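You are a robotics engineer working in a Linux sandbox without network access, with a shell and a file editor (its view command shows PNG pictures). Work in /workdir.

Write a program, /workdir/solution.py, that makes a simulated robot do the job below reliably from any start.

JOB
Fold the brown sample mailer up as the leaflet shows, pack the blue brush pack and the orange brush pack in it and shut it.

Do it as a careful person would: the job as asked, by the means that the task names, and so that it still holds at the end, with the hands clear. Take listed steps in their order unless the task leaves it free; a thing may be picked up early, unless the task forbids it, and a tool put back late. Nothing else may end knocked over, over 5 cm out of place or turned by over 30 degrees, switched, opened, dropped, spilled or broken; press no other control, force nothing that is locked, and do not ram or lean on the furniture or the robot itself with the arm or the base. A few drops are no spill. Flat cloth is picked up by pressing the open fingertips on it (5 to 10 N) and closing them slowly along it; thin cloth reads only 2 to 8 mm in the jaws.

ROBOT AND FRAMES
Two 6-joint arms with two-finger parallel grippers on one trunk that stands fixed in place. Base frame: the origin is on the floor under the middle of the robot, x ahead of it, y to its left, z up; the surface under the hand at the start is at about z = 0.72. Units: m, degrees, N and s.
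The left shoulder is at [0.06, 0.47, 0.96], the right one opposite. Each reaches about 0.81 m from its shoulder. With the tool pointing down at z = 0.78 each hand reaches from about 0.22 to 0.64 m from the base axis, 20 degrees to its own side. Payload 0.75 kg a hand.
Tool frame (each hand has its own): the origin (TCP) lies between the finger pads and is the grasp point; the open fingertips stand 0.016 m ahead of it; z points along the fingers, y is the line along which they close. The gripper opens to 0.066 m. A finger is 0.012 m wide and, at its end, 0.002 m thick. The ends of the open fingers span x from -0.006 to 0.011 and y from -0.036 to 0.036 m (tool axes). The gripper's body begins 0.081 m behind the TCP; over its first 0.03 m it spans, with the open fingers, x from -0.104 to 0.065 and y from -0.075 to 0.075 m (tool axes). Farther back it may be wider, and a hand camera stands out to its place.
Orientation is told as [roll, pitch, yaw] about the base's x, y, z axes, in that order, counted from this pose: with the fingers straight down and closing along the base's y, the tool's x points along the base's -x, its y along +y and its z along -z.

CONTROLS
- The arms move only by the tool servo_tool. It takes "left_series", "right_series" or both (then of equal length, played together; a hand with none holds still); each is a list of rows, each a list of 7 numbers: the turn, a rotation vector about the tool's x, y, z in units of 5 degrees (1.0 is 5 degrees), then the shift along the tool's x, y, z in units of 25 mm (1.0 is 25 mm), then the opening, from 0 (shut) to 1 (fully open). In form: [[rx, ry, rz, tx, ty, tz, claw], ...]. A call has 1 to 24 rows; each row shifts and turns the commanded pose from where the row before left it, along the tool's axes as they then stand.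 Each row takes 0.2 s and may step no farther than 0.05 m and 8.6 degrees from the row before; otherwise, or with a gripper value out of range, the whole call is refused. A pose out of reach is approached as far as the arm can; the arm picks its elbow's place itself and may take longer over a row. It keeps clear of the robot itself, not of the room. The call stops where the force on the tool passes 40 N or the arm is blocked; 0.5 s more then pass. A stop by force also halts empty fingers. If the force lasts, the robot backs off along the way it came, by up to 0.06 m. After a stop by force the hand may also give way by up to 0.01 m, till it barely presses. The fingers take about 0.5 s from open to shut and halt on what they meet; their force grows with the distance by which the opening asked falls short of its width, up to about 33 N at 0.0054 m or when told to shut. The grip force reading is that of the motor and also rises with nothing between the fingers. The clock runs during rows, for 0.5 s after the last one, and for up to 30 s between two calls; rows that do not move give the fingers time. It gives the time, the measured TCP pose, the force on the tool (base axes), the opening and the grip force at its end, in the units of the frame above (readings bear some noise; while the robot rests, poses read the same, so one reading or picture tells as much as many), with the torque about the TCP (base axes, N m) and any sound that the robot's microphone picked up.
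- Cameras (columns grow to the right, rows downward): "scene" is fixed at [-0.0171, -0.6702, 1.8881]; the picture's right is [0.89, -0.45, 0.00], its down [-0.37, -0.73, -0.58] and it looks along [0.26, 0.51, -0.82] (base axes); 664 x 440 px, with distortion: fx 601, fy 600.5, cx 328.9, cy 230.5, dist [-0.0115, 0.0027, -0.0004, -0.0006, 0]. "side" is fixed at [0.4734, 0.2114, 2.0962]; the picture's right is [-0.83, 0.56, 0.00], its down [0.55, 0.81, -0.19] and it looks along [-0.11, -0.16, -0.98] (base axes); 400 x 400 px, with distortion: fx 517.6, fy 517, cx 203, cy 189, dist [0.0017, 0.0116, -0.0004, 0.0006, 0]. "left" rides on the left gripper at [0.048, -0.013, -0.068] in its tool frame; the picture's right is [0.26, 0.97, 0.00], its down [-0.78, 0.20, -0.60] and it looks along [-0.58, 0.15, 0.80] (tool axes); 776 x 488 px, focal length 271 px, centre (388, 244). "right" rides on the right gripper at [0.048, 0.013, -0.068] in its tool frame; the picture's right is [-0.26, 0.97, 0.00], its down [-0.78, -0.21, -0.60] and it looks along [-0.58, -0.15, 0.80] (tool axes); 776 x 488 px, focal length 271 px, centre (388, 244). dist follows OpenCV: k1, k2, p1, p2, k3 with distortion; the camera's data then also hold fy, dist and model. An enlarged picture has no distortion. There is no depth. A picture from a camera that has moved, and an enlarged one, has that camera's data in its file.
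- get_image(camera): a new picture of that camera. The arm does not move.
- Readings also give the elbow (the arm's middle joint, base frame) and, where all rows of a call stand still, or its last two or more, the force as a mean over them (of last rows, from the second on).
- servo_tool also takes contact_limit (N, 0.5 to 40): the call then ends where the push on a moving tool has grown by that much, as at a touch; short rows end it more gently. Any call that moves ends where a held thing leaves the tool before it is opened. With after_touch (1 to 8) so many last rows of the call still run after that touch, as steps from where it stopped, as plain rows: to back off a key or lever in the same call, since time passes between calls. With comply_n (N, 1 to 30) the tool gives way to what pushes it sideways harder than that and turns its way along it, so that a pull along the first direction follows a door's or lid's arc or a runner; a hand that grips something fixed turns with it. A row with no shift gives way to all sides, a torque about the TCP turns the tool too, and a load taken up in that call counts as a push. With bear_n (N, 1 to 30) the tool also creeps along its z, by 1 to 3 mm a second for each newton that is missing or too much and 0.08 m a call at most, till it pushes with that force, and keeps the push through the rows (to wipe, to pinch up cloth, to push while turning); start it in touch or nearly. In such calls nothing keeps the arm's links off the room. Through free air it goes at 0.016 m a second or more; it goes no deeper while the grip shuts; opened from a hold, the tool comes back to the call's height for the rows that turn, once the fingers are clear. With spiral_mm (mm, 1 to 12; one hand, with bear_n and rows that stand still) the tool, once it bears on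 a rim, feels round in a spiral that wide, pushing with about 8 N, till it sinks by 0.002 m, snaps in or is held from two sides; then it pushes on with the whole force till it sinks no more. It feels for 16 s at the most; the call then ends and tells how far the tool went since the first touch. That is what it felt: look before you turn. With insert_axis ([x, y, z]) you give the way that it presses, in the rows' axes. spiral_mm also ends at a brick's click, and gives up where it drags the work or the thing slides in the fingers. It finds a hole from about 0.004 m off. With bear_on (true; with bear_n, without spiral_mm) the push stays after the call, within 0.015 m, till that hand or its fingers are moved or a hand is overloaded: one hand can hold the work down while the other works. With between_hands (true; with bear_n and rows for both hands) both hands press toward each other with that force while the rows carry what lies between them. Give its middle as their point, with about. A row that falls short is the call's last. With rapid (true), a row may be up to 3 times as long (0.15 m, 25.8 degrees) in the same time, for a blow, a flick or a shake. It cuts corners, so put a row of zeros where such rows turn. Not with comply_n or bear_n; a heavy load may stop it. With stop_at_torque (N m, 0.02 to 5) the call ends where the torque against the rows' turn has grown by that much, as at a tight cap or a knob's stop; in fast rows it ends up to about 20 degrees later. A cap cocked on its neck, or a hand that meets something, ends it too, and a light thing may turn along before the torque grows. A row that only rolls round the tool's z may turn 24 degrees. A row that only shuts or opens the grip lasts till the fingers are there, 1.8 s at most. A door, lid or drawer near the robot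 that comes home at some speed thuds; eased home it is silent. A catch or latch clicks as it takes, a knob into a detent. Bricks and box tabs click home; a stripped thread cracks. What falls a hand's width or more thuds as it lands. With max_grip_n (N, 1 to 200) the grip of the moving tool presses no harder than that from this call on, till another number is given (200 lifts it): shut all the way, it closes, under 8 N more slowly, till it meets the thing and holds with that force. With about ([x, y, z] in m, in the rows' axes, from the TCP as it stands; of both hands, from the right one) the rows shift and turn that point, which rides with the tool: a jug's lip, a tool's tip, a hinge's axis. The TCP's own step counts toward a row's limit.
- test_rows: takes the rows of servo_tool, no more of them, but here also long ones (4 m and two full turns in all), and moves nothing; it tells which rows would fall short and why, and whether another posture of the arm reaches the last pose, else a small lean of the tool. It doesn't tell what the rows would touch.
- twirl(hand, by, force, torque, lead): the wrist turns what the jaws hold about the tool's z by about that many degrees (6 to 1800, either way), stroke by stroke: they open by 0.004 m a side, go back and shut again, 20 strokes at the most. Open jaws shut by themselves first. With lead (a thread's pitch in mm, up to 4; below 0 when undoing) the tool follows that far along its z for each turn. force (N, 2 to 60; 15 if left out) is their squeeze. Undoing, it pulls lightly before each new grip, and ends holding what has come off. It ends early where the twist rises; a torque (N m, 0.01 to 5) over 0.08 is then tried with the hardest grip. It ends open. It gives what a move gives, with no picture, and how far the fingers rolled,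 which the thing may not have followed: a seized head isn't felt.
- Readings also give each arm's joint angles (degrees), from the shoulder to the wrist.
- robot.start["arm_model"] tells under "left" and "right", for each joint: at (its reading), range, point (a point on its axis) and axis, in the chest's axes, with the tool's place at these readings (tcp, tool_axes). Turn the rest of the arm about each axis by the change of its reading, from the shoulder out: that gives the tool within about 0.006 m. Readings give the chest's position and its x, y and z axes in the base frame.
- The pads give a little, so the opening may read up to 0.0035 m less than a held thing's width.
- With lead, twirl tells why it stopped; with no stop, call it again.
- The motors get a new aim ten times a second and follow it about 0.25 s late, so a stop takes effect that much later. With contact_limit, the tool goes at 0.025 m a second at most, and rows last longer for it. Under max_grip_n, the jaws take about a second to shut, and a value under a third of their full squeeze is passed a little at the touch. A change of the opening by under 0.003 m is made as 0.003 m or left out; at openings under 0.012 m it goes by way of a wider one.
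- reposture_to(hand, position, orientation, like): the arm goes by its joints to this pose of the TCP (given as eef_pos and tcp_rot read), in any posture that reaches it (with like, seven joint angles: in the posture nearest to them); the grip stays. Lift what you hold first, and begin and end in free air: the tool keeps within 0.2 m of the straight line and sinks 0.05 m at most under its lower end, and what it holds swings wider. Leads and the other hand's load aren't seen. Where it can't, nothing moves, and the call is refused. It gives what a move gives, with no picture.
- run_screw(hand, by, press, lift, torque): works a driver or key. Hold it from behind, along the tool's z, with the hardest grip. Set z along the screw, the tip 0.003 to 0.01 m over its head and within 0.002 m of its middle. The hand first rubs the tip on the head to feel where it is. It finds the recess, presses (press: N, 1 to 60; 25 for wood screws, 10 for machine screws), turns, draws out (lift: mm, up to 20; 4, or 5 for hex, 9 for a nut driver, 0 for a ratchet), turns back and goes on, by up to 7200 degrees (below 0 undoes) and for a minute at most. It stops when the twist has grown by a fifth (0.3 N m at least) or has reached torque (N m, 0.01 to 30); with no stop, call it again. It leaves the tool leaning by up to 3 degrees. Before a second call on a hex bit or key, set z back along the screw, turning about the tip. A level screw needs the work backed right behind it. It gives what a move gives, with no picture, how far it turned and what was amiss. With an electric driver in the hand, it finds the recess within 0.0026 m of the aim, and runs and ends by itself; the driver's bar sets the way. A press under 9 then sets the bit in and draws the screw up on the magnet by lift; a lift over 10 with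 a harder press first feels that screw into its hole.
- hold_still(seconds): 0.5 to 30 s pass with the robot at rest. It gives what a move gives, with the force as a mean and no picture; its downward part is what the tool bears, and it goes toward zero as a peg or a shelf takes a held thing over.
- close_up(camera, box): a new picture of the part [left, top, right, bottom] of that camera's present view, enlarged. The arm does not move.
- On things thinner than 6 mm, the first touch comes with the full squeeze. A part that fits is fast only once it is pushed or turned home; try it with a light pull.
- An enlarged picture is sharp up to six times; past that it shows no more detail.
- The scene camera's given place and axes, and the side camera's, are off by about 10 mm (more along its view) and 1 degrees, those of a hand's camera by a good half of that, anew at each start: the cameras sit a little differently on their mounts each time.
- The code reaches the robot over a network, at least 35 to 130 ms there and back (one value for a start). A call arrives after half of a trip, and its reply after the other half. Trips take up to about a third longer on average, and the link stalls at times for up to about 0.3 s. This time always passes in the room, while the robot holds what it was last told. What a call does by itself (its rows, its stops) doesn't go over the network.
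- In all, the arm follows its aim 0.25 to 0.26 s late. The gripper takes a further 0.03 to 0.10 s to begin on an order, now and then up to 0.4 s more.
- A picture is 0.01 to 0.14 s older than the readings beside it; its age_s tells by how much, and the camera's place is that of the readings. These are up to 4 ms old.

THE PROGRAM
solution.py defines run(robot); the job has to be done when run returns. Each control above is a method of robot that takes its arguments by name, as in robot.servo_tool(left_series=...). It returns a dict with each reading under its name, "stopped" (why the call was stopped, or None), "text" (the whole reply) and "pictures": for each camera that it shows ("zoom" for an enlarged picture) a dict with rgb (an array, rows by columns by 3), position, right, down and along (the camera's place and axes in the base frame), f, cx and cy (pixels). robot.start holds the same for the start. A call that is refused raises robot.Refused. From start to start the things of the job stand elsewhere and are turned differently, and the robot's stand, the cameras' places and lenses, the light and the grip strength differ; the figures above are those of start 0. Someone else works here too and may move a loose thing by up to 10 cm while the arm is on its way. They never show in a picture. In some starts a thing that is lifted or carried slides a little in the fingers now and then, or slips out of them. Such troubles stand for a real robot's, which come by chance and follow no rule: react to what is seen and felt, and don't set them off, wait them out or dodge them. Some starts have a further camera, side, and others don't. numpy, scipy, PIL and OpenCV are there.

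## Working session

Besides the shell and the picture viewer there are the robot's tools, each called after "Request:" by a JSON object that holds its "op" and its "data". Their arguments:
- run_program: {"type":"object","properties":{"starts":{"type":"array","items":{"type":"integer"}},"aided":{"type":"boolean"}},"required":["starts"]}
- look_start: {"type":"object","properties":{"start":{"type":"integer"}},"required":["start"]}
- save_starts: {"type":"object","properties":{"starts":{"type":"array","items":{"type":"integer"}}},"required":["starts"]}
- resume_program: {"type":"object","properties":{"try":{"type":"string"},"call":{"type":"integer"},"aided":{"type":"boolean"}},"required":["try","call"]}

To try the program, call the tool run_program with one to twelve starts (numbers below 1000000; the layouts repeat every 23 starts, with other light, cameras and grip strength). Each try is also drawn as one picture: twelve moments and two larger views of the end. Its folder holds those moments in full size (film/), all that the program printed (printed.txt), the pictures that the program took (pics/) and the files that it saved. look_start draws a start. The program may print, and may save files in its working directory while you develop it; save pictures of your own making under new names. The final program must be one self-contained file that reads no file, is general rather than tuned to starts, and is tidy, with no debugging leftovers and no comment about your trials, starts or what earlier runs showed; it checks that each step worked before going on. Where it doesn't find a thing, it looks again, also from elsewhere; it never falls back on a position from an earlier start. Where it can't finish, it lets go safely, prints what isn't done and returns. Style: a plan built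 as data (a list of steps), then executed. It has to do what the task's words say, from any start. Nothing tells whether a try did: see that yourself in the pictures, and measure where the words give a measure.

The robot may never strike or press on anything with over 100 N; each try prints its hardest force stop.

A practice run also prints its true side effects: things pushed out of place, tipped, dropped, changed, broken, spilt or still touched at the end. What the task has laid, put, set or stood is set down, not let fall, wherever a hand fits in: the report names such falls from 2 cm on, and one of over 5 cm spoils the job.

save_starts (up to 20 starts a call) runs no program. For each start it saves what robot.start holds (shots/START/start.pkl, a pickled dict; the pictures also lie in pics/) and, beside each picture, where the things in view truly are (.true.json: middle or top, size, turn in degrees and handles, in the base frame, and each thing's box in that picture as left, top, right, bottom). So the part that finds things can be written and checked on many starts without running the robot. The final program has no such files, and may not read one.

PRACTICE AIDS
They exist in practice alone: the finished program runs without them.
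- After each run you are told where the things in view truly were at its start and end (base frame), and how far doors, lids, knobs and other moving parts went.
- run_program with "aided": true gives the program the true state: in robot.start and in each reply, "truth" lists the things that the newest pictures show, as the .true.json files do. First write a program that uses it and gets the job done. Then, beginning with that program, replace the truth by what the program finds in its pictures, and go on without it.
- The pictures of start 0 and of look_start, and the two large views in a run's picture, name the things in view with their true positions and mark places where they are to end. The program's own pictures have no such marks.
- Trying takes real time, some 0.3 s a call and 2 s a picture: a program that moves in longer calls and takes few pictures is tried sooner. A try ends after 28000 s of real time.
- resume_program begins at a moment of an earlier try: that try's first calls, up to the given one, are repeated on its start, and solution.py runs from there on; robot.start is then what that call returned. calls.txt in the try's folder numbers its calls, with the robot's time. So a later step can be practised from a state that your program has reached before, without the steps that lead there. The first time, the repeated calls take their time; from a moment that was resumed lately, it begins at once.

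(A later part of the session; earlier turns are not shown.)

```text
truly, at the start (base frame, m): brown sample mailer middle [0.344, 0.21, 0.721], turned -101.0 degrees; blue brush pack middle [0.402, -0.204, 0.733], turned 62.0 degrees; brown sample mailer inside top [0.348, 0.209, 0.723], turned -101.0 degrees; orange brush pack middle [0.473, -0.242, 0.733], turned 62.0 degrees; black sample tray middle [0.437, -0.223, 0.724], turned -28.0 degrees; brown sample mailer left back ear middle [0.445, 0.305, 0.721], turned to 0.0 degrees (shut 90.0, open 0.0); brown sample mailer left outer wall middle [0.367, 0.333, 0.721], turned to -0.0 degrees (shut 90.0, open 0.0); brown sample mailer left wall top middle [0.374, 0.367, 0.721], turned to -0.0 degrees (shut 90.0, open 0.0); brown sample mailer back wall middle [0.426, 0.194, 0.721], turned to -0.0 degrees (shut 90.0, open 0.0); brown sample mailer left lid wing middle [0.525, 0.283, 0.721], turned to 0.0 degrees (shut 90.0, open 0.0); brown sample mailer right inner wall middle [0.308, 0.019, 0.721], turned to -0.0 degrees (shut 90.0, open 0.0); brown sample mailer left inner wall middle [0.38, 0.4, 0.721], turned to -0.0 degrees (shut 90.0, open 0.0); brown sample mailer lid middle [0.506, 0.179, 0.721], turned to -0.0 degrees (shut 90.0, open 0.0); brown sample mailer right wall top middle [0.314, 0.053, 0.721], turned to -0.0 degrees (shut 90.0, open 0.0); brown sample mailer left front ear middle [0.285, 0.336, 0.721], turned to -0.0 degrees (shut 90.0, open 0.0); brown sample mailer right back ear middle [0.403, 0.084, 0.721], turned to 0.0 degrees (shut 90.0, open 0.0)
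truly, at the end (base frame, m): brown sample mailer middle [0.344, 0.21, 0.721], turned -101.0 degrees; blue brush pack middle [0.402, -0.204, 0.733], turned 62.0 degrees; brown sample mailer inside top [0.348, 0.209, 0.723], turned -101.0 degrees; orange brush pack middle [0.473, -0.242, 0.733], turned 62.0 degrees; brown sample mailer left inner wall middle [0.38, 0.4, 0.721], turned to -0.0 degrees (shut 90.0, open 0.0); brown sample mailer left wall top middle [0.374, 0.367, 0.721], turned to -0.0 degrees (shut 90.0, open 0.0); brown sample mailer left outer wall middle [0.367, 0.333, 0.721], turned to -0.0 degrees (shut 90.0, open 0.0); black sample tray middle [0.437, -0.223, 0.724], turned -28.0 degrees; brown sample mailer left front ear middle [0.285, 0.336, 0.721], turned to -0.0 degrees (shut 90.0, open 0.0); brown sample mailer left back ear middle [0.445, 0.305, 0.721], turned to 0.0 degrees (shut 90.0, open 0.0); blue work t-shirt middle [0.454, 0.703, 0.774], its own corners (two of the hem, then the upper outer ends) [[0.493, 0.782, 0.722], [0.453, 0.738, 0.721], [0.401, 0.787, 0.746], [0.437, 0.78, 0.721]], the middle of its top edge [0.447, 0.687, 0.813], 10% lying open; brown sample mailer front wall middle [0.263, 0.225, 0.721], turned to 0.0 degrees (shut 90.0, open 0.0); brown sample mailer left lid wing middle [0.525, 0.283, 0.721], turned to 0.0 degrees (shut 90.0, open 0.0); brown sample mailer back wall middle [0.426, 0.194, 0.721], turned to -0.0 degrees (shut 90.0, open 0.0)
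truly, parts that move: brown sample mailer left back ear turns from 90 (shut) to 0 (open) degrees: 0 at the start, 0 to 0 on the way, 0 at the end; brown sample mailer left outer wall turns from 90 (shut) to 0 (open) degrees: -0 at the start, -0 to -0 on the way, -0 at the end; brown sample mailer left wall top turns from 90 (shut) to 0 (open) degrees: -0 at the start, -0 to -0 on the way, -0 at the end; brown sample mailer back wall turns from 90 (shut) to 0 (open) degrees: -0 at the start, -0 to -0 on the way, -0 at the end; brown sample mailer left lid wing turns from 90 (shut) to 0 (open) degrees: 0 at the start, 0 to 0 on the way, 0 at the end; brown sample mailer right inner wall turns from 90 (shut) to 0 (open) degrees: -0 at the start, -0 to -0 on the way, -0 at the end; brown sample mailer left inner wall turns from 90 (shut) to 0 (open) degrees: -0 at the start, -0 to -0 on the way, -0 at the end; brown sample mailer lid turns from 90 (shut) to 0 (open) degrees: -0 at the start, -0 to -0 on the way, -0 at the end
Traceback (most recent call last):
  File "solution.py", line 773, in run2
    st=STEPS[i]; b.tag=i; print('==',i,st[0].__name__,*st[1:],b.last['clock'],r.n,'real %.0f'%(time.time()-t0)); st[0](b,*st[1:])
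                                                                                                                 ~~~~~^^^^^^^^^^^
  File "solution.py", line 619, in survey
    view=scene_view(b); pose,match,share=locate(view,view.brown,OUTLINES,TABLE,(0.39,0.19),0.18,np.radians(np.arange(-60,61,3)),0.006)
  File "solution.py", line 556, in scene_view
    reply=b.r.get_image(camera='scene'); b.take(reply); pic=reply['pictures']['scene']; view=View(pic,np.stack([pic[k] for k in ('right','down','along')],1),np.array(pic['position']))
                                         ~~~~~~^^^^^^^
  File "solution.py", line 184, in take
    for a in s.arm.values(): a.read(r)
                             ~~~~~~^^^
  File "solution.py", line 164, in read
    h=s.h; s.rp,s.rR=np.array(r[h+'_eef_pos']),rpy2R(r[h+'_tcp_rot']); s.flip=r[h+'_joint angles'][5]<0; s.q=ik(h,s.rp,s.rR,s.flip)
                              ~^^^^^^^^^^^^^^
KeyError: 'left_eef_pos'

During handling of the above exception, another exception occurred:

Traceback (most recent call last):
  File "solution.py", line 761, in run
    try: run2(robot)
         ~~~~^^^^^^^
  File "solution.py", line 776, in run2
    print(type(e).__name__,e,[(f.name,f.lineno) for f in traceback.extract_tb(e.__traceback__)][1:]); b.note('fail',*HANDS)
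                                                                                                      ~~~~~~^^^^^^^^^^^^^^^
  File "solution.py", line 290, in note
    print(tag,*[s.st(h) for h in hands],s.angles(),s.r.report() if OFFLINE else '')
                ~~~~^^^
  File "solution.py", line 285, in st
    def st(s,h): a=s.arm[h]; return '%s%s F%s w%.0f'%(h[0],s.tipnow(h),(a.force@s.M).round(0).astype(int),a.width)
                                                           ~~~~~~~~^^^
  File "solution.py", line 284, in tipnow
    a=s.arm[h]; p,R=a.pose; return ((p+R@np.array([0.004,0,0.016])-s.c)@s.M*1000).round(0).astype(int)
                                                                   ^^^
AttributeError: 'Rig' object has no attribute 'c'

start 8: the program crashed; ended at 6 s after 5 calls; force stops 0; side effects: none; picture: runs/043_start8/film.png
truly, at the start (base frame, m): brown sample mailer middle [0.464, 0.268, 0.721], turned -73.0 degrees; blue brush pack middle [0.56, -0.065, 0.733], turned -92.0 degrees; brown sample mailer inside top [0.468, 0.269, 0.723], turned -73.0 degrees; orange brush pack middle [0.48, -0.063, 0.733], turned -92.0 degrees; brown sample mailer left outer wall middle [0.428, 0.387, 0.721], turned to -0.0 degrees (shut 90.0, open 0.0); brown sample mailer left back ear middle [0.51, 0.399, 0.721], turned to 0.0 degrees (shut 90.0, open 0.0); brown sample mailer left wall top middle [0.418, 0.421, 0.721], turned to -0.0 degrees (shut 90.0, open 0.0); brown sample mailer left inner wall middle [0.408, 0.453, 0.721], turned to -0.0 degrees (shut 90.0, open 0.0); brown sample mailer back wall middle [0.544, 0.292, 0.721], turned to -0.0 degrees (shut 90.0, open 0.0); brown sample mailer left front ear middle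 [0.353, 0.352, 0.721], turned to -0.0 degrees (shut 90.0, open 0.0); brown sample mailer left lid wing middle [0.591, 0.416, 0.721], turned to 0.0 degrees (shut 90.0, open 0.0); brown sample mailer front wall middle [0.385, 0.244, 0.721], turned to 0.0 degrees (shut 90.0, open 0.0); brown sample mailer lid middle [0.622, 0.315, 0.721], turned to -0.0 degrees (shut 90.0, open 0.0); brown sample mailer right back ear middle [0.575, 0.183, 0.721], turned to 0.0 degrees (shut 90.0, open 0.0); brown sample mailer right outer wall middle [0.5, 0.148, 0.721], turned to -0.0 degrees (shut 90.0, open 0.0); brown sample mailer tuck flap middle [0.696, 0.338, 0.721], turned to -0.0 degrees (shut 90.0, open 0.0)
truly, at the end (base frame, m): brown sample mailer middle [0.464, 0.268, 0.721], turned -73.0 degrees; blue brush pack middle [0.56, -0.065, 0.733], turned -92.0 degrees; brown sample mailer inside top [0.468, 0.269, 0.723], turned -73.0 degrees; orange brush pack middle [0.48, -0.063, 0.733], turned -92.0 degrees; brown sample mailer left inner wall middle [0.408, 0.453, 0.721], turned to -0.0 degrees (shut 90.0, open 0.0); brown sample mailer left wall top middle [0.418, 0.421, 0.721], turned to -0.0 degrees (shut 90.0, open 0.0); brown sample mailer left front ear middle [0.353, 0.352, 0.721], turned to -0.0 degrees (shut 90.0, open 0.0); brown sample mailer left outer wall middle [0.428, 0.387, 0.721], turned to -0.0 degrees (shut 90.0, open 0.0); brown sample mailer left back ear middle [0.51, 0.399, 0.721], turned to 0.0 degrees (shut 90.0, open 0.0); brown sample mailer front wall middle [0.385, 0.244, 0.721], turned to 0.0 degrees (shut 90.0, open 0.0); brown sample mailer left lid wing middle [0.591, 0.416, 0.721], turned to 0.0 degrees (shut 90.0, open 0.0); brown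 sample mailer back wall middle [0.544, 0.292, 0.721], turned to -0.0 degrees (shut 90.0, open 0.0)
truly, parts that move: brown sample mailer left outer wall turns from 90 (shut) to 0 (open) degrees: -0 at the start, -0 to -0 on the way, -0 at the end; brown sample mailer left back ear turns from 90 (shut) to 0 (open) degrees: 0 at the start, 0 to 0 on the way, 0 at the end; brown sample mailer left wall top turns from 90 (shut) to 0 (open) degrees: -0 at the start, -0 to -0 on the way, -0 at the end; brown sample mailer left inner wall turns from 90 (shut) to 0 (open) degrees: -0 at the start, -0 to -0 on the way, -0 at the end; brown sample mailer back wall turns from 90 (shut) to 0 (open) degrees: -0 at the start, -0 to -0 on the way, -0 at the end; brown sample mailer left front ear turns from 90 (shut) to 0 (open) degrees: -0 at the start, -0 to -0 on the way, -0 at the end; brown sample mailer left lid wing turns from 90 (shut) to 0 (open) degrees: 0 at the start, 0 to 0 on the way, 0 at the end; brown sample mailer front wall turns from 90 (shut) to 0 (open) degrees: 0 at the start, 0 to 0 on the way, 0 at the end
Traceback (most recent call last):
  File "solution.py", line 773, in run2
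    st=STEPS[i]; b.tag=i; print('==',i,st[0].__name__,*st[1:],b.last['clock'],r.n,'real %.0f'%(time.time()-t0)); st[0](b,*st[1:])
                                                                                                                 ~~~~~^^^^^^^^^^^
  File "solution.py", line 619, in survey
    view=scene_view(b); pose,match,share=locate(view,view.brown,OUTLINES,TABLE,(0.39,0.19),0.18,np.radians(np.arange(-60,61,3)),0.006)
  File "solution.py", line 556, in scene_view
    reply=b.r.get_image(camera='scene'); b.take(reply); pic=reply['pictures']['scene']; view=View(pic,np.stack([pic[k] for k in ('right','down','along')],1),np.array(pic['position']))
                                         ~~~~~~^^^^^^^
  File "solution.py", line 184, in take
    for a in s.arm.values(): a.read(r)
                             ~~~~~~^^^
  File "solution.py", line 164, in read
    h=s.h; s.rp,s.rR=np.array(r[h+'_eef_pos']),rpy2R(r[h+'_tcp_rot']); s.flip=r[h+'_joint angles'][5]<0; s.q=ik(h,s.rp,s.rR,s.flip)
                              ~^^^^^^^^^^^^^^
KeyError: 'left_eef_pos'

During handling of the above exception, another exception occurred:

Traceback (most recent call last):
  File "solution.py", line 761, in run
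    try: run2(robot)
         ~~~~^^^^^^^
  File "solution.py", line 776, in run2
    print(type(e).__name__,e,[(f.name,f.lineno) for f in traceback.extract_tb(e.__traceback__)][1:]); b.note('fail',*HANDS)
                                                                                                      ~~~~~~^^^^^^^^^^^^^^^
  File "solution.py", line 290, in note
    print(tag,*[s.st(h) for h in hands],s.angles(),s.r.report() if OFFLINE else '')
                ~~~~^^^
  File "solution.py", line 285, in st
    def st(s,h): a=s.arm[h]; return '%s%s F%s w%.0f'%(h[0],s.tipnow(h),(a.force@s.M).round(0).astype(int),a.width)
                                                           ~~~~~~~~^^^
  File "solution.py", line 284, in tipnow
    a=s.arm[h]; p,R=a.pose; return ((p+R@np.array([0.004,0,0.016])-s.c)@s.M*1000).round(0).astype(int)
                                                                   ^^^
AttributeError: 'Rig' object has no attribute 'c'

start 9: the program crashed; ended at 6 s after 5 calls; force stops 0; side effects: none; picture: runs/043_start9/film.png
truly, at the start (base frame, m): brown sample mailer middle [0.397, 0.228, 0.721], turned -94.0 degrees; blue brush pack middle [0.537, -0.146, 0.733], turned -131.0 degrees; brown sample mailer inside top [0.401, 0.228, 0.723], turned -94.0 degrees; orange brush pack middle [0.477, -0.094, 0.733], turned -131.0 degrees; brown sample mailer left outer wall middle [0.405, 0.353, 0.721], turned to -0.0 degrees (shut 90.0, open 0.0); brown sample mailer left wall top middle [0.407, 0.387, 0.721], turned to -0.0 degrees (shut 90.0, open 0.0); brown sample mailer left inner wall middle [0.409, 0.421, 0.721], turned to -0.0 degrees (shut 90.0, open 0.0); brown sample mailer left front ear middle [0.323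, 0.346, 0.721], turned to -0.0 degrees (shut 90.0, open 0.0); brown sample mailer left back ear middle [0.485, 0.335, 0.721], turned to 0.0 degrees (shut 90.0, open 0.0); brown sample mailer front wall middle [0.314, 0.233, 0.721], turned to 0.0 degrees (shut 90.0, open 0.0); brown sample mailer back wall middle [0.48, 0.222, 0.721], turned to -0.0 degrees (shut 90.0, open 0.0); brown sample mailer left lid wing middle [0.568, 0.322, 0.721], turned to 0.0 degrees (shut 90.0, open 0.0); brown sample mailer lid middle [0.561, 0.217, 0.721], turned to -0.0 degrees (shut 90.0, open 0.0); brown sample mailer right outer wall middle [0.389, 0.103, 0.721], turned to -0.0 degrees (shut 90.0, open 0.0); brown sample mailer right front ear middle [0.308, 0.121, 0.721], turned to -0.0 degrees (shut 90.0, open 0.0); brown sample mailer right back ear middle [0.471, 0.11, 0.721], turned to 0.0 degrees (shut 90.0, open 0.0)
truly, at the end (base frame, m): brown sample mailer middle [0.397, 0.228, 0.721], turned -94.0 degrees; blue brush pack middle [0.537, -0.146, 0.733], turned -131.0 degrees; brown sample mailer inside top [0.401, 0.228, 0.723], turned -94.0 degrees; orange brush pack middle [0.477, -0.094, 0.733], turned -131.0 degrees; brown sample mailer left inner wall middle [0.409, 0.421, 0.721], turned to -0.0 degrees (shut 90.0, open 0.0); brown sample mailer left wall top middle [0.407, 0.387, 0.721], turned to -0.0 degrees (shut 90.0, open 0.0); brown sample mailer left front ear middle [0.323, 0.346, 0.721], turned to -0.0 degrees (shut 90.0, open 0.0); brown sample mailer left outer wall middle [0.405, 0.353, 0.721], turned to -0.0 degrees (shut 90.0, open 0.0); brown sample mailer left back ear middle [0.485, 0.335, 0.721], turned to 0.0 degrees (shut 90.0, open 0.0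); brown sample mailer front wall middle [0.314, 0.233, 0.721], turned to 0.0 degrees (shut 90.0, open 0.0); black sample tray middle [0.507, -0.12, 0.724], turned 139.0 degrees; brown sample mailer left lid wing middle [0.568, 0.322, 0.721], turned to 0.0 degrees (shut 90.0, open 0.0); brown sample mailer back wall middle [0.48, 0.222, 0.721], turned to -0.0 degrees (shut 90.0, open 0.0)
truly, parts that move: brown sample mailer left outer wall turns from 90 (shut) to 0 (open) degrees: -0 at the start, -0 to -0 on the way, -0 at the end; brown sample mailer left wall top turns from 90 (shut) to 0 (open) degrees: -0 at the start, -0 to -0 on the way, -0 at the end; brown sample mailer left inner wall turns from 90 (shut) to 0 (open) degrees: -0 at the start, -0 to -0 on the way, -0 at the end; brown sample mailer left front ear turns from 90 (shut) to 0 (open) degrees: -0 at the start, -0 to -0 on the way, -0 at the end; brown sample mailer left back ear turns from 90 (shut) to 0 (open) degrees: 0 at the start, 0 to 0 on the way, 0 at the end; brown sample mailer front wall turns from 90 (shut) to 0 (open) degrees: 0 at the start, 0 to 0 on the way, 0 at the end; brown sample mailer back wall turns from 90 (shut) to 0 (open) degrees: -0 at the start, -0 to -0 on the way, -0 at the end; brown sample mailer left lid wing turns from 90 (shut) to 0 (open) degrees: 0 at the start, 0 to 0 on the way, 0 at the end
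Traceback (most recent call last):
  File "solution.py", line 773, in run2
    st=STEPS[i]; b.tag=i; print('==',i,st[0].__name__,*st[1:],b.last['clock'],r.n,'real %.0f'%(time.time()-t0)); st[0](b,*st[1:])
                                                                                                                 ~~~~~^^^^^^^^^^^
  File "solution.py", line 619, in survey
    view=scene_view(b); pose,match,share=locate(view,view.brown,OUTLINES,TABLE,(0.39,0.19),0.18,np.radians(np.arange(-60,61,3)),0.006)
  File "solution.py", line 556, in scene_view
    reply=b.r.get_image(camera='scene'); b.take(reply); pic=reply['pictures']['scene']; view=View(pic,np.stack([pic[k] for k in ('right','down','along')],1),np.array(pic['position']))
                                         ~~~~~~^^^^^^^
  File "solution.py", line 184, in take
    for a in s.arm.values(): a.read(r)
                             ~~~~~~^^^
  File "solution.py", line 164, in read
    h=s.h; s.rp,s.rR=np.array(r[h+'_eef_pos']),rpy2R(r[h+'_tcp_rot']); s.flip=r[h+'_joint angles'][5]<0; s.q=ik(h,s.rp,s.rR,s.flip)
                              ~^^^^^^^^^^^^^^
KeyError: 'left_eef_pos'

During handling of the above exception, another exception occurred:

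Traceback (most recent call last):
  File "solution.py", line 761, in run
    try: run2(robot)
         ~~~~^^^^^^^
  File "solution.py", line 776, in run2
    print(type(e).__name__,e,[(f.name,f.lineno) for f in traceback.extract_tb(e.__traceback__)][1:]); b.note('fail',*HANDS)
                                                                                                      ~~~~~~^^^^^^^^^^^^^^^
  File "solution.py", line 290, in note
    print(tag,*[s.st(h) for h in hands],s.angles(),s.r.report() if OFFLINE else '')
                ~~~~^^^
  File "solution.py", line 285, in st
    def st(s,h): a=s.arm[h]; return '%s%s F%s w%.0f'%(h[0],s.tipnow(h),(a.force@s.M).round(0).astype(int),a.width)
                                                           ~~~~~~~~^^^
  File "solution.py", line 284, in tipnow
    a=s.arm[h]; p,R=a.pose; return ((p+R@np.array([0.004,0,0.016])-s.c)@s.M*1000).round(0).astype(int)
                                                                   ^^^
AttributeError: 'Rig' object has no attribute 'c'

start 10: the program crashed; ended at 6 s after 5 calls; force stops 0; side effects: none; picture: runs/043_start10/film.png
truly, at the start (base frame, m): brown sample mailer middle [0.342, 0.155, 0.721], turned -82.0 degrees; blue brush pack middle [0.382, -0.258, 0.733], turned 79.0 degrees; brown sample mailer inside top [0.346, 0.155, 0.723], turned -82.0 degrees; orange brush pack middle [0.46, -0.272, 0.733], turned 79.0 degrees; brown sample mailer right outer wall middle [0.359, 0.031, 0.721], turned to -0.0 degrees (shut 90.0, open 0.0); brown sample mailer right front ear middle [0.277, 0.032, 0.721], turned to -0.0 degrees (shut 90.0, open 0.0); brown sample mailer front wall middle [0.26, 0.143, 0.721], turned to 0.0 degrees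 (shut 90.0, open 0.0); brown sample mailer right wall top middle [0.364, -0.004, 0.721], turned to -0.0 degrees (shut 90.0, open 0.0); brown sample mailer right back ear middle [0.438, 0.055, 0.721], turned to 0.0 degrees (shut 90.0, open 0.0); brown sample mailer back wall middle [0.424, 0.166, 0.721], turned to -0.0 degrees (shut 90.0, open 0.0); brown sample mailer right inner wall middle [0.369, -0.037, 0.721], turned to -0.0 degrees (shut 90.0, open 0.0); brown sample mailer right lid wing middle [0.519, 0.074, 0.721], turned to 0.0 degrees (shut 90.0, open 0.0); brown sample mailer left front ear middle [0.245, 0.255, 0.721], turned to -0.0 degrees (shut 90.0, open 0.0); brown sample mailer left outer wall middle [0.324, 0.278, 0.721], turned to -0.0 degrees (shut 90.0, open 0.0); brown sample mailer lid middle [0.505, 0.178, 0.721], turned to -0.0 degrees (shut 90.0, open 0.0); brown sample mailer left back ear middle [0.407, 0.277, 0.721], turned to 0.0 degrees (shut 90.0, open 0.0)
truly, at the end (base frame, m): brown sample mailer middle [0.342, 0.155, 0.721], turned -82.0 degrees; blue brush pack middle [0.382, -0.258, 0.733], turned 79.0 degrees; brown sample mailer inside top [0.346, 0.155, 0.723], turned -82.0 degrees; orange brush pack middle [0.46, -0.272, 0.733], turned 79.0 degrees; black sample tray middle [0.421, -0.265, 0.724], turned -11.0 degrees; brown sample mailer left inner wall middle [0.315, 0.346, 0.721], turned to -0.0 degrees (shut 90.0, open 0.0); brown sample mailer left wall top middle [0.319, 0.313, 0.721], turned to -0.0 degrees (shut 90.0, open 0.0); blue work t-shirt middle [0.455, 0.653, 0.774], its own corners (two of the hem, then the upper outer ends) [[0.494, 0.732, 0.722], [0.453, 0.688, 0.721], [0.401, 0.736, 0.746], [0.437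, 0.73, 0.721]], the middle of its top edge [0.447, 0.636, 0.813], 10% lying open; brown sample mailer left outer wall middle [0.324, 0.278, 0.721], turned to -0.0 degrees (shut 90.0, open 0.0); brown sample mailer left back ear middle [0.407, 0.277, 0.721], turned to 0.0 degrees (shut 90.0, open 0.0); brown sample mailer left front ear middle [0.245, 0.255, 0.721], turned to -0.0 degrees (shut 90.0, open 0.0); brown sample mailer left lid wing middle [0.49, 0.282, 0.721], turned to 0.0 degrees (shut 90.0, open 0.0); brown sample mailer right inner wall middle [0.369, -0.037, 0.721], turned to -0.0 degrees (shut 90.0, open 0.0)
truly, parts that move: brown sample mailer right outer wall turns from 90 (shut) to 0 (open) degrees: -0 at the start, -0 to -0 on the way, -0 at the end; brown sample mailer right front ear turns from 90 (shut) to 0 (open) degrees: -0 at the start, -0 to -0 on the way, -0 at the end; brown sample mailer front wall turns from 90 (shut) to 0 (open) degrees: 0 at the start, 0 to 0 on the way, 0 at the end; brown sample mailer right wall top turns from 90 (shut) to 0 (open) degrees: -0 at the start, -0 to -0 on the way, -0 at the end; brown sample mailer right back ear turns from 90 (shut) to 0 (open) degrees: 0 at the start, 0 to 0 on the way, 0 at the end; brown sample mailer back wall turns from 90 (shut) to 0 (open) degrees: -0 at the start, -0 to -0 on the way, -0 at the end; brown sample mailer right inner wall turns from 90 (shut) to 0 (open) degrees: -0 at the start, -0 to -0 on the way, -0 at the end; brown sample mailer right lid wing turns from 90 (shut) to 0 (open) degrees: 0 at the start, 0 to 0 on the way, 0 at the end
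Traceback (most recent call last):
  File "solution.py", line 773, in run2
    st=STEPS[i]; b.tag=i; print('==',i,st[0].__name__,*st[1:],b.last['clock'],r.n,'real %.0f'%(time.time()-t0)); st[0](b,*st[1:])
                                                                                                                 ~~~~~^^^^^^^^^^^
  File "solution.py", line 619, in survey
    view=scene_view(b); pose,match,share=locate(view,view.brown,OUTLINES,TABLE,(0.39,0.19),0.18,np.radians(np.arange(-60,61,3)),0.006)
  File "solution.py", line 556, in scene_view
    reply=b.r.get_image(camera='scene'); b.take(reply); pic=reply['pictures']['scene']; view=View(pic,np.stack([pic[k] for k in ('right','down','along')],1),np.array(pic['position']))
                                         ~~~~~~^^^^^^^
  File "solution.py", line 184, in take
    for a in s.arm.values(): a.read(r)
                             ~~~~~~^^^
  File "solution.py", line 164, in read
    h=s.h; s.rp,s.rR=np.array(r[h+'_eef_pos']),rpy2R(r[h+'_tcp_rot']); s.flip=r[h+'_joint angles'][5]<0; s.q=ik(h,s.rp,s.rR,s.flip)
                              ~^^^^^^^^^^^^^^
KeyError: 'left_eef_pos'

During handling of the above exception, another exception occurred:

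Traceback (most recent call last):
  File "solution.py", line 761, in run
    try: run2(robot)
         ~~~~^^^^^^^
  File "solution.py", line 776, in run2
    print(type(e).__name__,e,[(f.name,f.lineno) for f in traceback.extract_tb(e.__traceback__)][1:]); b.note('fail',*HANDS)
                                                                                                      ~~~~~~^^^^^^^^^^^^^^^
  File "solution.py", line 290, in note
    print(tag,*[s.st(h) for h in hands],s.angles(),s.r.report() if OFFLINE else '')
                ~~~~^^^
  File "solution.py", line 285, in st
    def st(s,h): a=s.arm[h]; return '%s%s F%s w%.0f'%(h[0],s.tipnow(h),(a.force@s.M).round(0).astype(int),a.width)
                                                           ~~~~~~~~^^^
  File "solution.py", line 284, in tipnow
    a=s.arm[h]; p,R=a.pose; return ((p+R@np.array([0.004,0,0.016])-s.c)@s.M*1000).round(0).astype(int)
                                                                   ^^^
AttributeError: 'Rig' object has no attribute 'c'

start 12: the program crashed; ended at 6 s after 5 calls; force stops 0; side effects: none; picture: runs/043_start12/film.png
truly, at the start (base frame, m): brown sample mailer middle [0.359, 0.101, 0.721], turned -59.0 degrees; blue brush pack middle [0.473, -0.228, 0.733], turned -70.0 degrees; brown sample mailer inside top [0.362, 0.103, 0.723], turned -59.0 degrees; orange brush pack middle [0.398, -0.256, 0.733], turned -70.0 degrees; black sample tray middle [0.435, -0.242, 0.724], turned -160.0 degrees; brown sample mailer front wall middle [0.288, 0.058, 0.721], turned to 0.0 degrees (shut 90.0, open 0.0); brown sample mailer left outer wall middle [0.295, 0.208, 0.721], turned to -0.0 degrees (shut 90.0, open 0.0); brown sample mailer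 back wall middle [0.43, 0.143, 0.721], turned to -0.0 degrees (shut 90.0, open 0.0); brown sample mailer left front ear middle [0.231, 0.155, 0.721], turned to -0.0 degrees (shut 90.0, open 0.0); brown sample mailer left back ear middle [0.371, 0.239, 0.721], turned to 0.0 degrees (shut 90.0, open 0.0); brown sample mailer left wall top middle [0.277, 0.238, 0.721], turned to -0.0 degrees (shut 90.0, open 0.0); brown sample mailer right outer wall middle [0.423, -0.007, 0.721], turned to -0.0 degrees (shut 90.0, open 0.0); brown sample mailer right front ear middle [0.347, -0.038, 0.721], turned to -0.0 degrees (shut 90.0, open 0.0); brown sample mailer left inner wall middle [0.259, 0.267, 0.721], turned to -0.0 degrees (shut 90.0, open 0.0); brown sample mailer right back ear middle [0.487, 0.046, 0.721], turned to 0.0 degrees (shut 90.0, open 0.0); brown sample mailer right inner wall middle [0.459, -0.066, 0.721], turned to -0.0 degrees (shut 90.0, open 0.0)
truly, at the end (base frame, m): brown sample mailer middle [0.359, 0.101, 0.721], turned -59.0 degrees; blue brush pack middle [0.473, -0.228, 0.733], turned -70.0 degrees; brown sample mailer inside top [0.362, 0.103, 0.723], turned -59.0 degrees; orange brush pack middle [0.398, -0.256, 0.733], turned -70.0 degrees; black sample tray middle [0.435, -0.242, 0.724], turned -160.0 degrees; blue work t-shirt middle [0.455, 0.653, 0.774], its own corners (two of the hem, then the upper outer ends) [[0.494, 0.732, 0.722], [0.453, 0.688, 0.721], [0.401, 0.736, 0.746], [0.437, 0.73, 0.721]], the middle of its top edge [0.447, 0.636, 0.813], 10% lying open; brown sample mailer left inner wall middle [0.259, 0.267, 0.721], turned to -0.0 degrees (shut 90.0, open 0.0); brown sample mailer left lid wing middle [0.446,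 0.275, 0.721], turned to 0.0 degrees (shut 90.0, open 0.0); brown sample mailer left back ear middle [0.371, 0.239, 0.721], turned to 0.0 degrees (shut 90.0, open 0.0); brown sample mailer left wall top middle [0.277, 0.238, 0.721], turned to -0.0 degrees (shut 90.0, open 0.0); brown sample mailer left outer wall middle [0.295, 0.208, 0.721], turned to -0.0 degrees (shut 90.0, open 0.0); brown sample mailer right inner wall middle [0.459, -0.066, 0.721], turned to -0.0 degrees (shut 90.0, open 0.0); brown sample mailer right front ear middle [0.347, -0.038, 0.721], turned to -0.0 degrees (shut 90.0, open 0.0); brown sample mailer right wall top middle [0.441, -0.037, 0.721], turned to -0.0 degrees (shut 90.0, open 0.0)
truly, parts that move: brown sample mailer front wall turns from 90 (shut) to 0 (open) degrees: 0 at the start, 0 to 0 on the way, 0 at the end; brown sample mailer left outer wall turns from 90 (shut) to 0 (open) degrees: -0 at the start, -0 to -0 on the way, -0 at the end; brown sample mailer back wall turns from 90 (shut) to 0 (open) degrees: -0 at the start, -0 to -0 on the way, -0 at the end; brown sample mailer left front ear turns from 90 (shut) to 0 (open) degrees: -0 at the start, -0 to -0 on the way, -0 at the end; brown sample mailer left back ear turns from 90 (shut) to 0 (open) degrees: 0 at the start, 0 to 0 on the way, 0 at the end; brown sample mailer left wall top turns from 90 (shut) to 0 (open) degrees: -0 at the start, -0 to -0 on the way, -0 at the end; brown sample mailer right outer wall turns from 90 (shut) to 0 (open) degrees: -0 at the start, -0 to -0 on the way, -0 at the end; brown sample mailer right front ear turns from 90 (shut) to 0 (open) degrees: -0 at the start, -0 to -0 on the way, -0 at the end
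Traceback (most recent call last):
  File "solution.py", line 773, in run2
    st=STEPS[i]; b.tag=i; print('==',i,st[0].__name__,*st[1:],b.last['clock'],r.n,'real %.0f'%(time.time()-t0)); st[0](b,*st[1:])
                                                                                                                 ~~~~~^^^^^^^^^^^
  File "solution.py", line 619, in survey
    view=scene_view(b); pose,match,share=locate(view,view.brown,OUTLINES,TABLE,(0.39,0.19),0.18,np.radians(np.arange(-60,61,3)),0.006)
  File "solution.py", line 556, in scene_view
    reply=b.r.get_image(camera='scene'); b.take(reply); pic=reply['pictures']['scene']; view=View(pic,np.stack([pic[k] for k in ('right','down','along')],1),np.array(pic['position']))
                                         ~~~~~~^^^^^^^
  File "solution.py", line 184, in take
    for a in s.arm.values(): a.read(r)
                             ~~~~~~^^^
  File "solution.py", line 164, in read
    h=s.h; s.rp,s.rR=np.array(r[h+'_eef_pos']),rpy2R(r[h+'_tcp_rot']); s.flip=r[h+'_joint angles'][5]<0; s.q=ik(h,s.rp,s.rR,s.flip)
                              ~^^^^^^^^^^^^^^
KeyError: 'left_eef_pos'

During handling of the above exception, another exception occurred:

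Traceback (most recent call last):
  File "solution.py", line 761, in run
    try: run2(robot)
         ~~~~^^^^^^^
  File "solution.py", line 776, in run2
    print(type(e).__name__,e,[(f.name,f.lineno) for f in traceback.extract_tb(e.__traceback__)][1:]); b.note('fail',*HANDS)
                                                                                                      ~~~~~~^^^^^^^^^^^^^^^
  File "solution.py", line 290, in note
    print(tag,*[s.st(h) for h in hands],s.angles(),s.r.report() if OFFLINE else '')
                ~~~~^^^
  File "solution.py", line 285, in st
    def st(s,h): a=s.arm[h]; return '%s%s F%s w%.0f'%(h[0],s.tipnow(h),(a.force@s.M).round(0).astype(int),a.width)
                                                           ~~~~~~~~^^^
  File "solution.py", line 284, in tipnow
    a=s.arm[h]; p,R=a.pose; return ((p+R@np.array([0.004,0,0.016])-s.c)@s.M*1000).round(0).astype(int)
                                                                   ^^^
AttributeError: 'Rig' object has no attribute 'c'
```

```bash
cd /workdir/dev && ls -la && wc -l lib0.py kin.py model.py motion.py plan.py see.py look.py steps.py rem.py && cat go.py
```

```text
total 380
drwxr-xr-x 2 agent agent  4096 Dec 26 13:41 .
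drwxr-xr-x 7 agent agent  4096 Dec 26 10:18 ..
-rw-r--r-- 1 agent agent   661 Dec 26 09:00 CAL.pkl
-rwxr-xr-x 1 agent agent   347 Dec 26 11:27 all.sh
-rw-r--r-- 1 agent agent 85975 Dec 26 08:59 cal.pkl
-rw-r--r-- 1 agent agent   523 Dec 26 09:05 cals.py
-rw-r--r-- 1 agent agent  2833 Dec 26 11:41 clr.py
-rw-r--r-- 1 agent agent   959 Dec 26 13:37 drv.py
-rw-r--r-- 1 agent agent  1122 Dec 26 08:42 e1.py
-rw-r--r-- 1 agent agent  1376 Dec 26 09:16 e10.py
-rw-r--r-- 1 agent agent   990 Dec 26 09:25 e11.py
-rw-r--r-- 1 agent agent  1840 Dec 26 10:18 e12.py
-rw-r--r-- 1 agent agent  2161 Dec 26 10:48 e13.py
-rw-r--r-- 1 agent agent  1305 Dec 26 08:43 e2.py
-rw-r--r-- 1 agent agent   382 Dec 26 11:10 e20.py
-rw-r--r-- 1 agent agent   721 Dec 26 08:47 e3.py
-rw-r--r-- 1 agent agent  1035 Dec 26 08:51 e4.py
-rw-r--r-- 1 agent agent   322 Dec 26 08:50 e5.py
-rw-r--r-- 1 agent agent  1861 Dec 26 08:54 e6.py
-rw-r--r-- 1 agent agent  1324 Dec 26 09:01 e7.py
-rw-r--r-- 1 agent agent  1109 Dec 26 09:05 e8.py
-rw-r--r-- 1 agent agent  1386 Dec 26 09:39 e9.py
-rw-r--r-- 1 agent agent  2941 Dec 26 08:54 flatfit.py
-rw-r--r-- 1 agent agent   984 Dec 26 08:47 g.py
-rw-r--r-- 1 agent agent  1633 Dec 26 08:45 geo.py
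-rw-r--r-- 1 agent agent   770 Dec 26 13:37 go.py
-rw-r--r-- 1 agent agent  1636 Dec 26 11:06 kin.py
-rwxr-xr-x 1 agent agent    54 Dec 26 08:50 last.sh
-rw-r--r-- 1 agent agent  3711 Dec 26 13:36 lay.json
-rw-r--r-- 1 agent agent  1535 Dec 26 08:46 lay.py
-rw-r--r-- 1 agent agent  1527 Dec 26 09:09 lay2.py
-rw-r--r-- 1 agent agent  1612 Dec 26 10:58 lay3.py
-rw-r--r-- 1 agent agent  2907 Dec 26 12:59 lib0.py
-rw-r--r-- 1 agent agent  1759 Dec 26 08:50 lib1.py
-rw-r--r-- 1 agent agent  4607 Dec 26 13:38 look.py
-rwxr-xr-x 1 agent agent    61 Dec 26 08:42 mk.sh
-rw-r--r-- 1 agent agent  4080 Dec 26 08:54 model.py
-rw-r--r-- 1 agent agent   674 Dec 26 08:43 mont.py
-rw-r--r-- 1 agent agent 11008 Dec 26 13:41 motion.py
-rw-r--r-- 1 agent agent  5769 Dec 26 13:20 plan.py
-rw-r--r-- 1 agent agent  1170 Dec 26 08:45 rect.py
-rw-r--r-- 1 agent agent  3104 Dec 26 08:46 rect2.py
-rw-r--r-- 1 agent agent  2111 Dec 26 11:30 region.py
-rw-r--r-- 1 agent agent  1256 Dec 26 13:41 rem.py
-rw-r--r-- 1 agent agent  9707 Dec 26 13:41 see.py
-rw-r--r-- 1 agent agent 16635 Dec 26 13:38 sim.py
-rw-r--r-- 1 agent agent 15088 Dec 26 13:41 steps.py
-rw-r--r-- 1 agent agent  1027 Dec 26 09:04 t.py
-rw-r--r-- 1 agent agent  1238 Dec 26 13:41 t10.py
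-rw-r--r-- 1 agent agent  1338 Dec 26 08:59 t2.py
-rw-r--r-- 1 agent agent  1447 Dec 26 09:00 t3.py
-rw-r--r-- 1 agent agent  1005 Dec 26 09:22 t4.py
-rw-r--r-- 1 agent agent   815 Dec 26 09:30 t5.py
-rw-r--r-- 1 agent agent   766 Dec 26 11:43 t6.py
-rw-r--r-- 1 agent agent  1274 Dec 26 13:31 t7.py
-rw-r--r-- 1 agent agent  1174 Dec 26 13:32 t8.py
-rw-r--r-- 1 agent agent   763 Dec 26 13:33 t9.py
-rw-r--r-- 1 agent agent   666 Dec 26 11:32 top.py
-rw-r--r-- 1 agent agent   608 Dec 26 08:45 true_poses.npy
-rw-r--r-- 1 agent agent  1134 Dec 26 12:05 x1.py
-rw-r--r-- 1 agent agent   455 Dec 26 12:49 x2.py
-rw-r--r-- 1 agent agent   193 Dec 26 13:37 x3.py
   53 lib0.py
   25 kin.py
   66 model.py
  158 motion.py
   71 plan.py
  129 see.py
   52 look.py
  188 steps.py
   27 rem.py
  769 total
"""go.py start|rundir from to [shot-from] [extra files]: build solution.py for a remote test"""
import sys,base64,pickle,glob
w,a,z=sys.argv[1],int(sys.argv[2]),int(sys.argv[3]); shot=int(sys.argv[4]) if len(sys.argv)>4 else a; st=''; start=w
if a:
    d=glob.glob(f'/workdir/runs/{w}*')[0]; f=glob.glob(f'{d}/**/st{a}.pkl',recursive=True)[0]; raw=open(f,'rb').read(); st=base64.b64encode(raw).decode(); start=d.split('start')[-1]; print('resume',d,'call',pickle.loads(raw)[0])
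src=''.join(open(f'/workdir/dev/{f}.py').read()+'\n' for f in ['lib0','kin','model','motion','plan','see','look','steps']+sys.argv[5:]+['rem'])
open('/workdir/solution.py','w').write(src+f'STATE={st!r}; FROM={a}; TO={z}; SHOT={shot}; START={int("".join(c for c in start if c.isdigit()))}\n')
```

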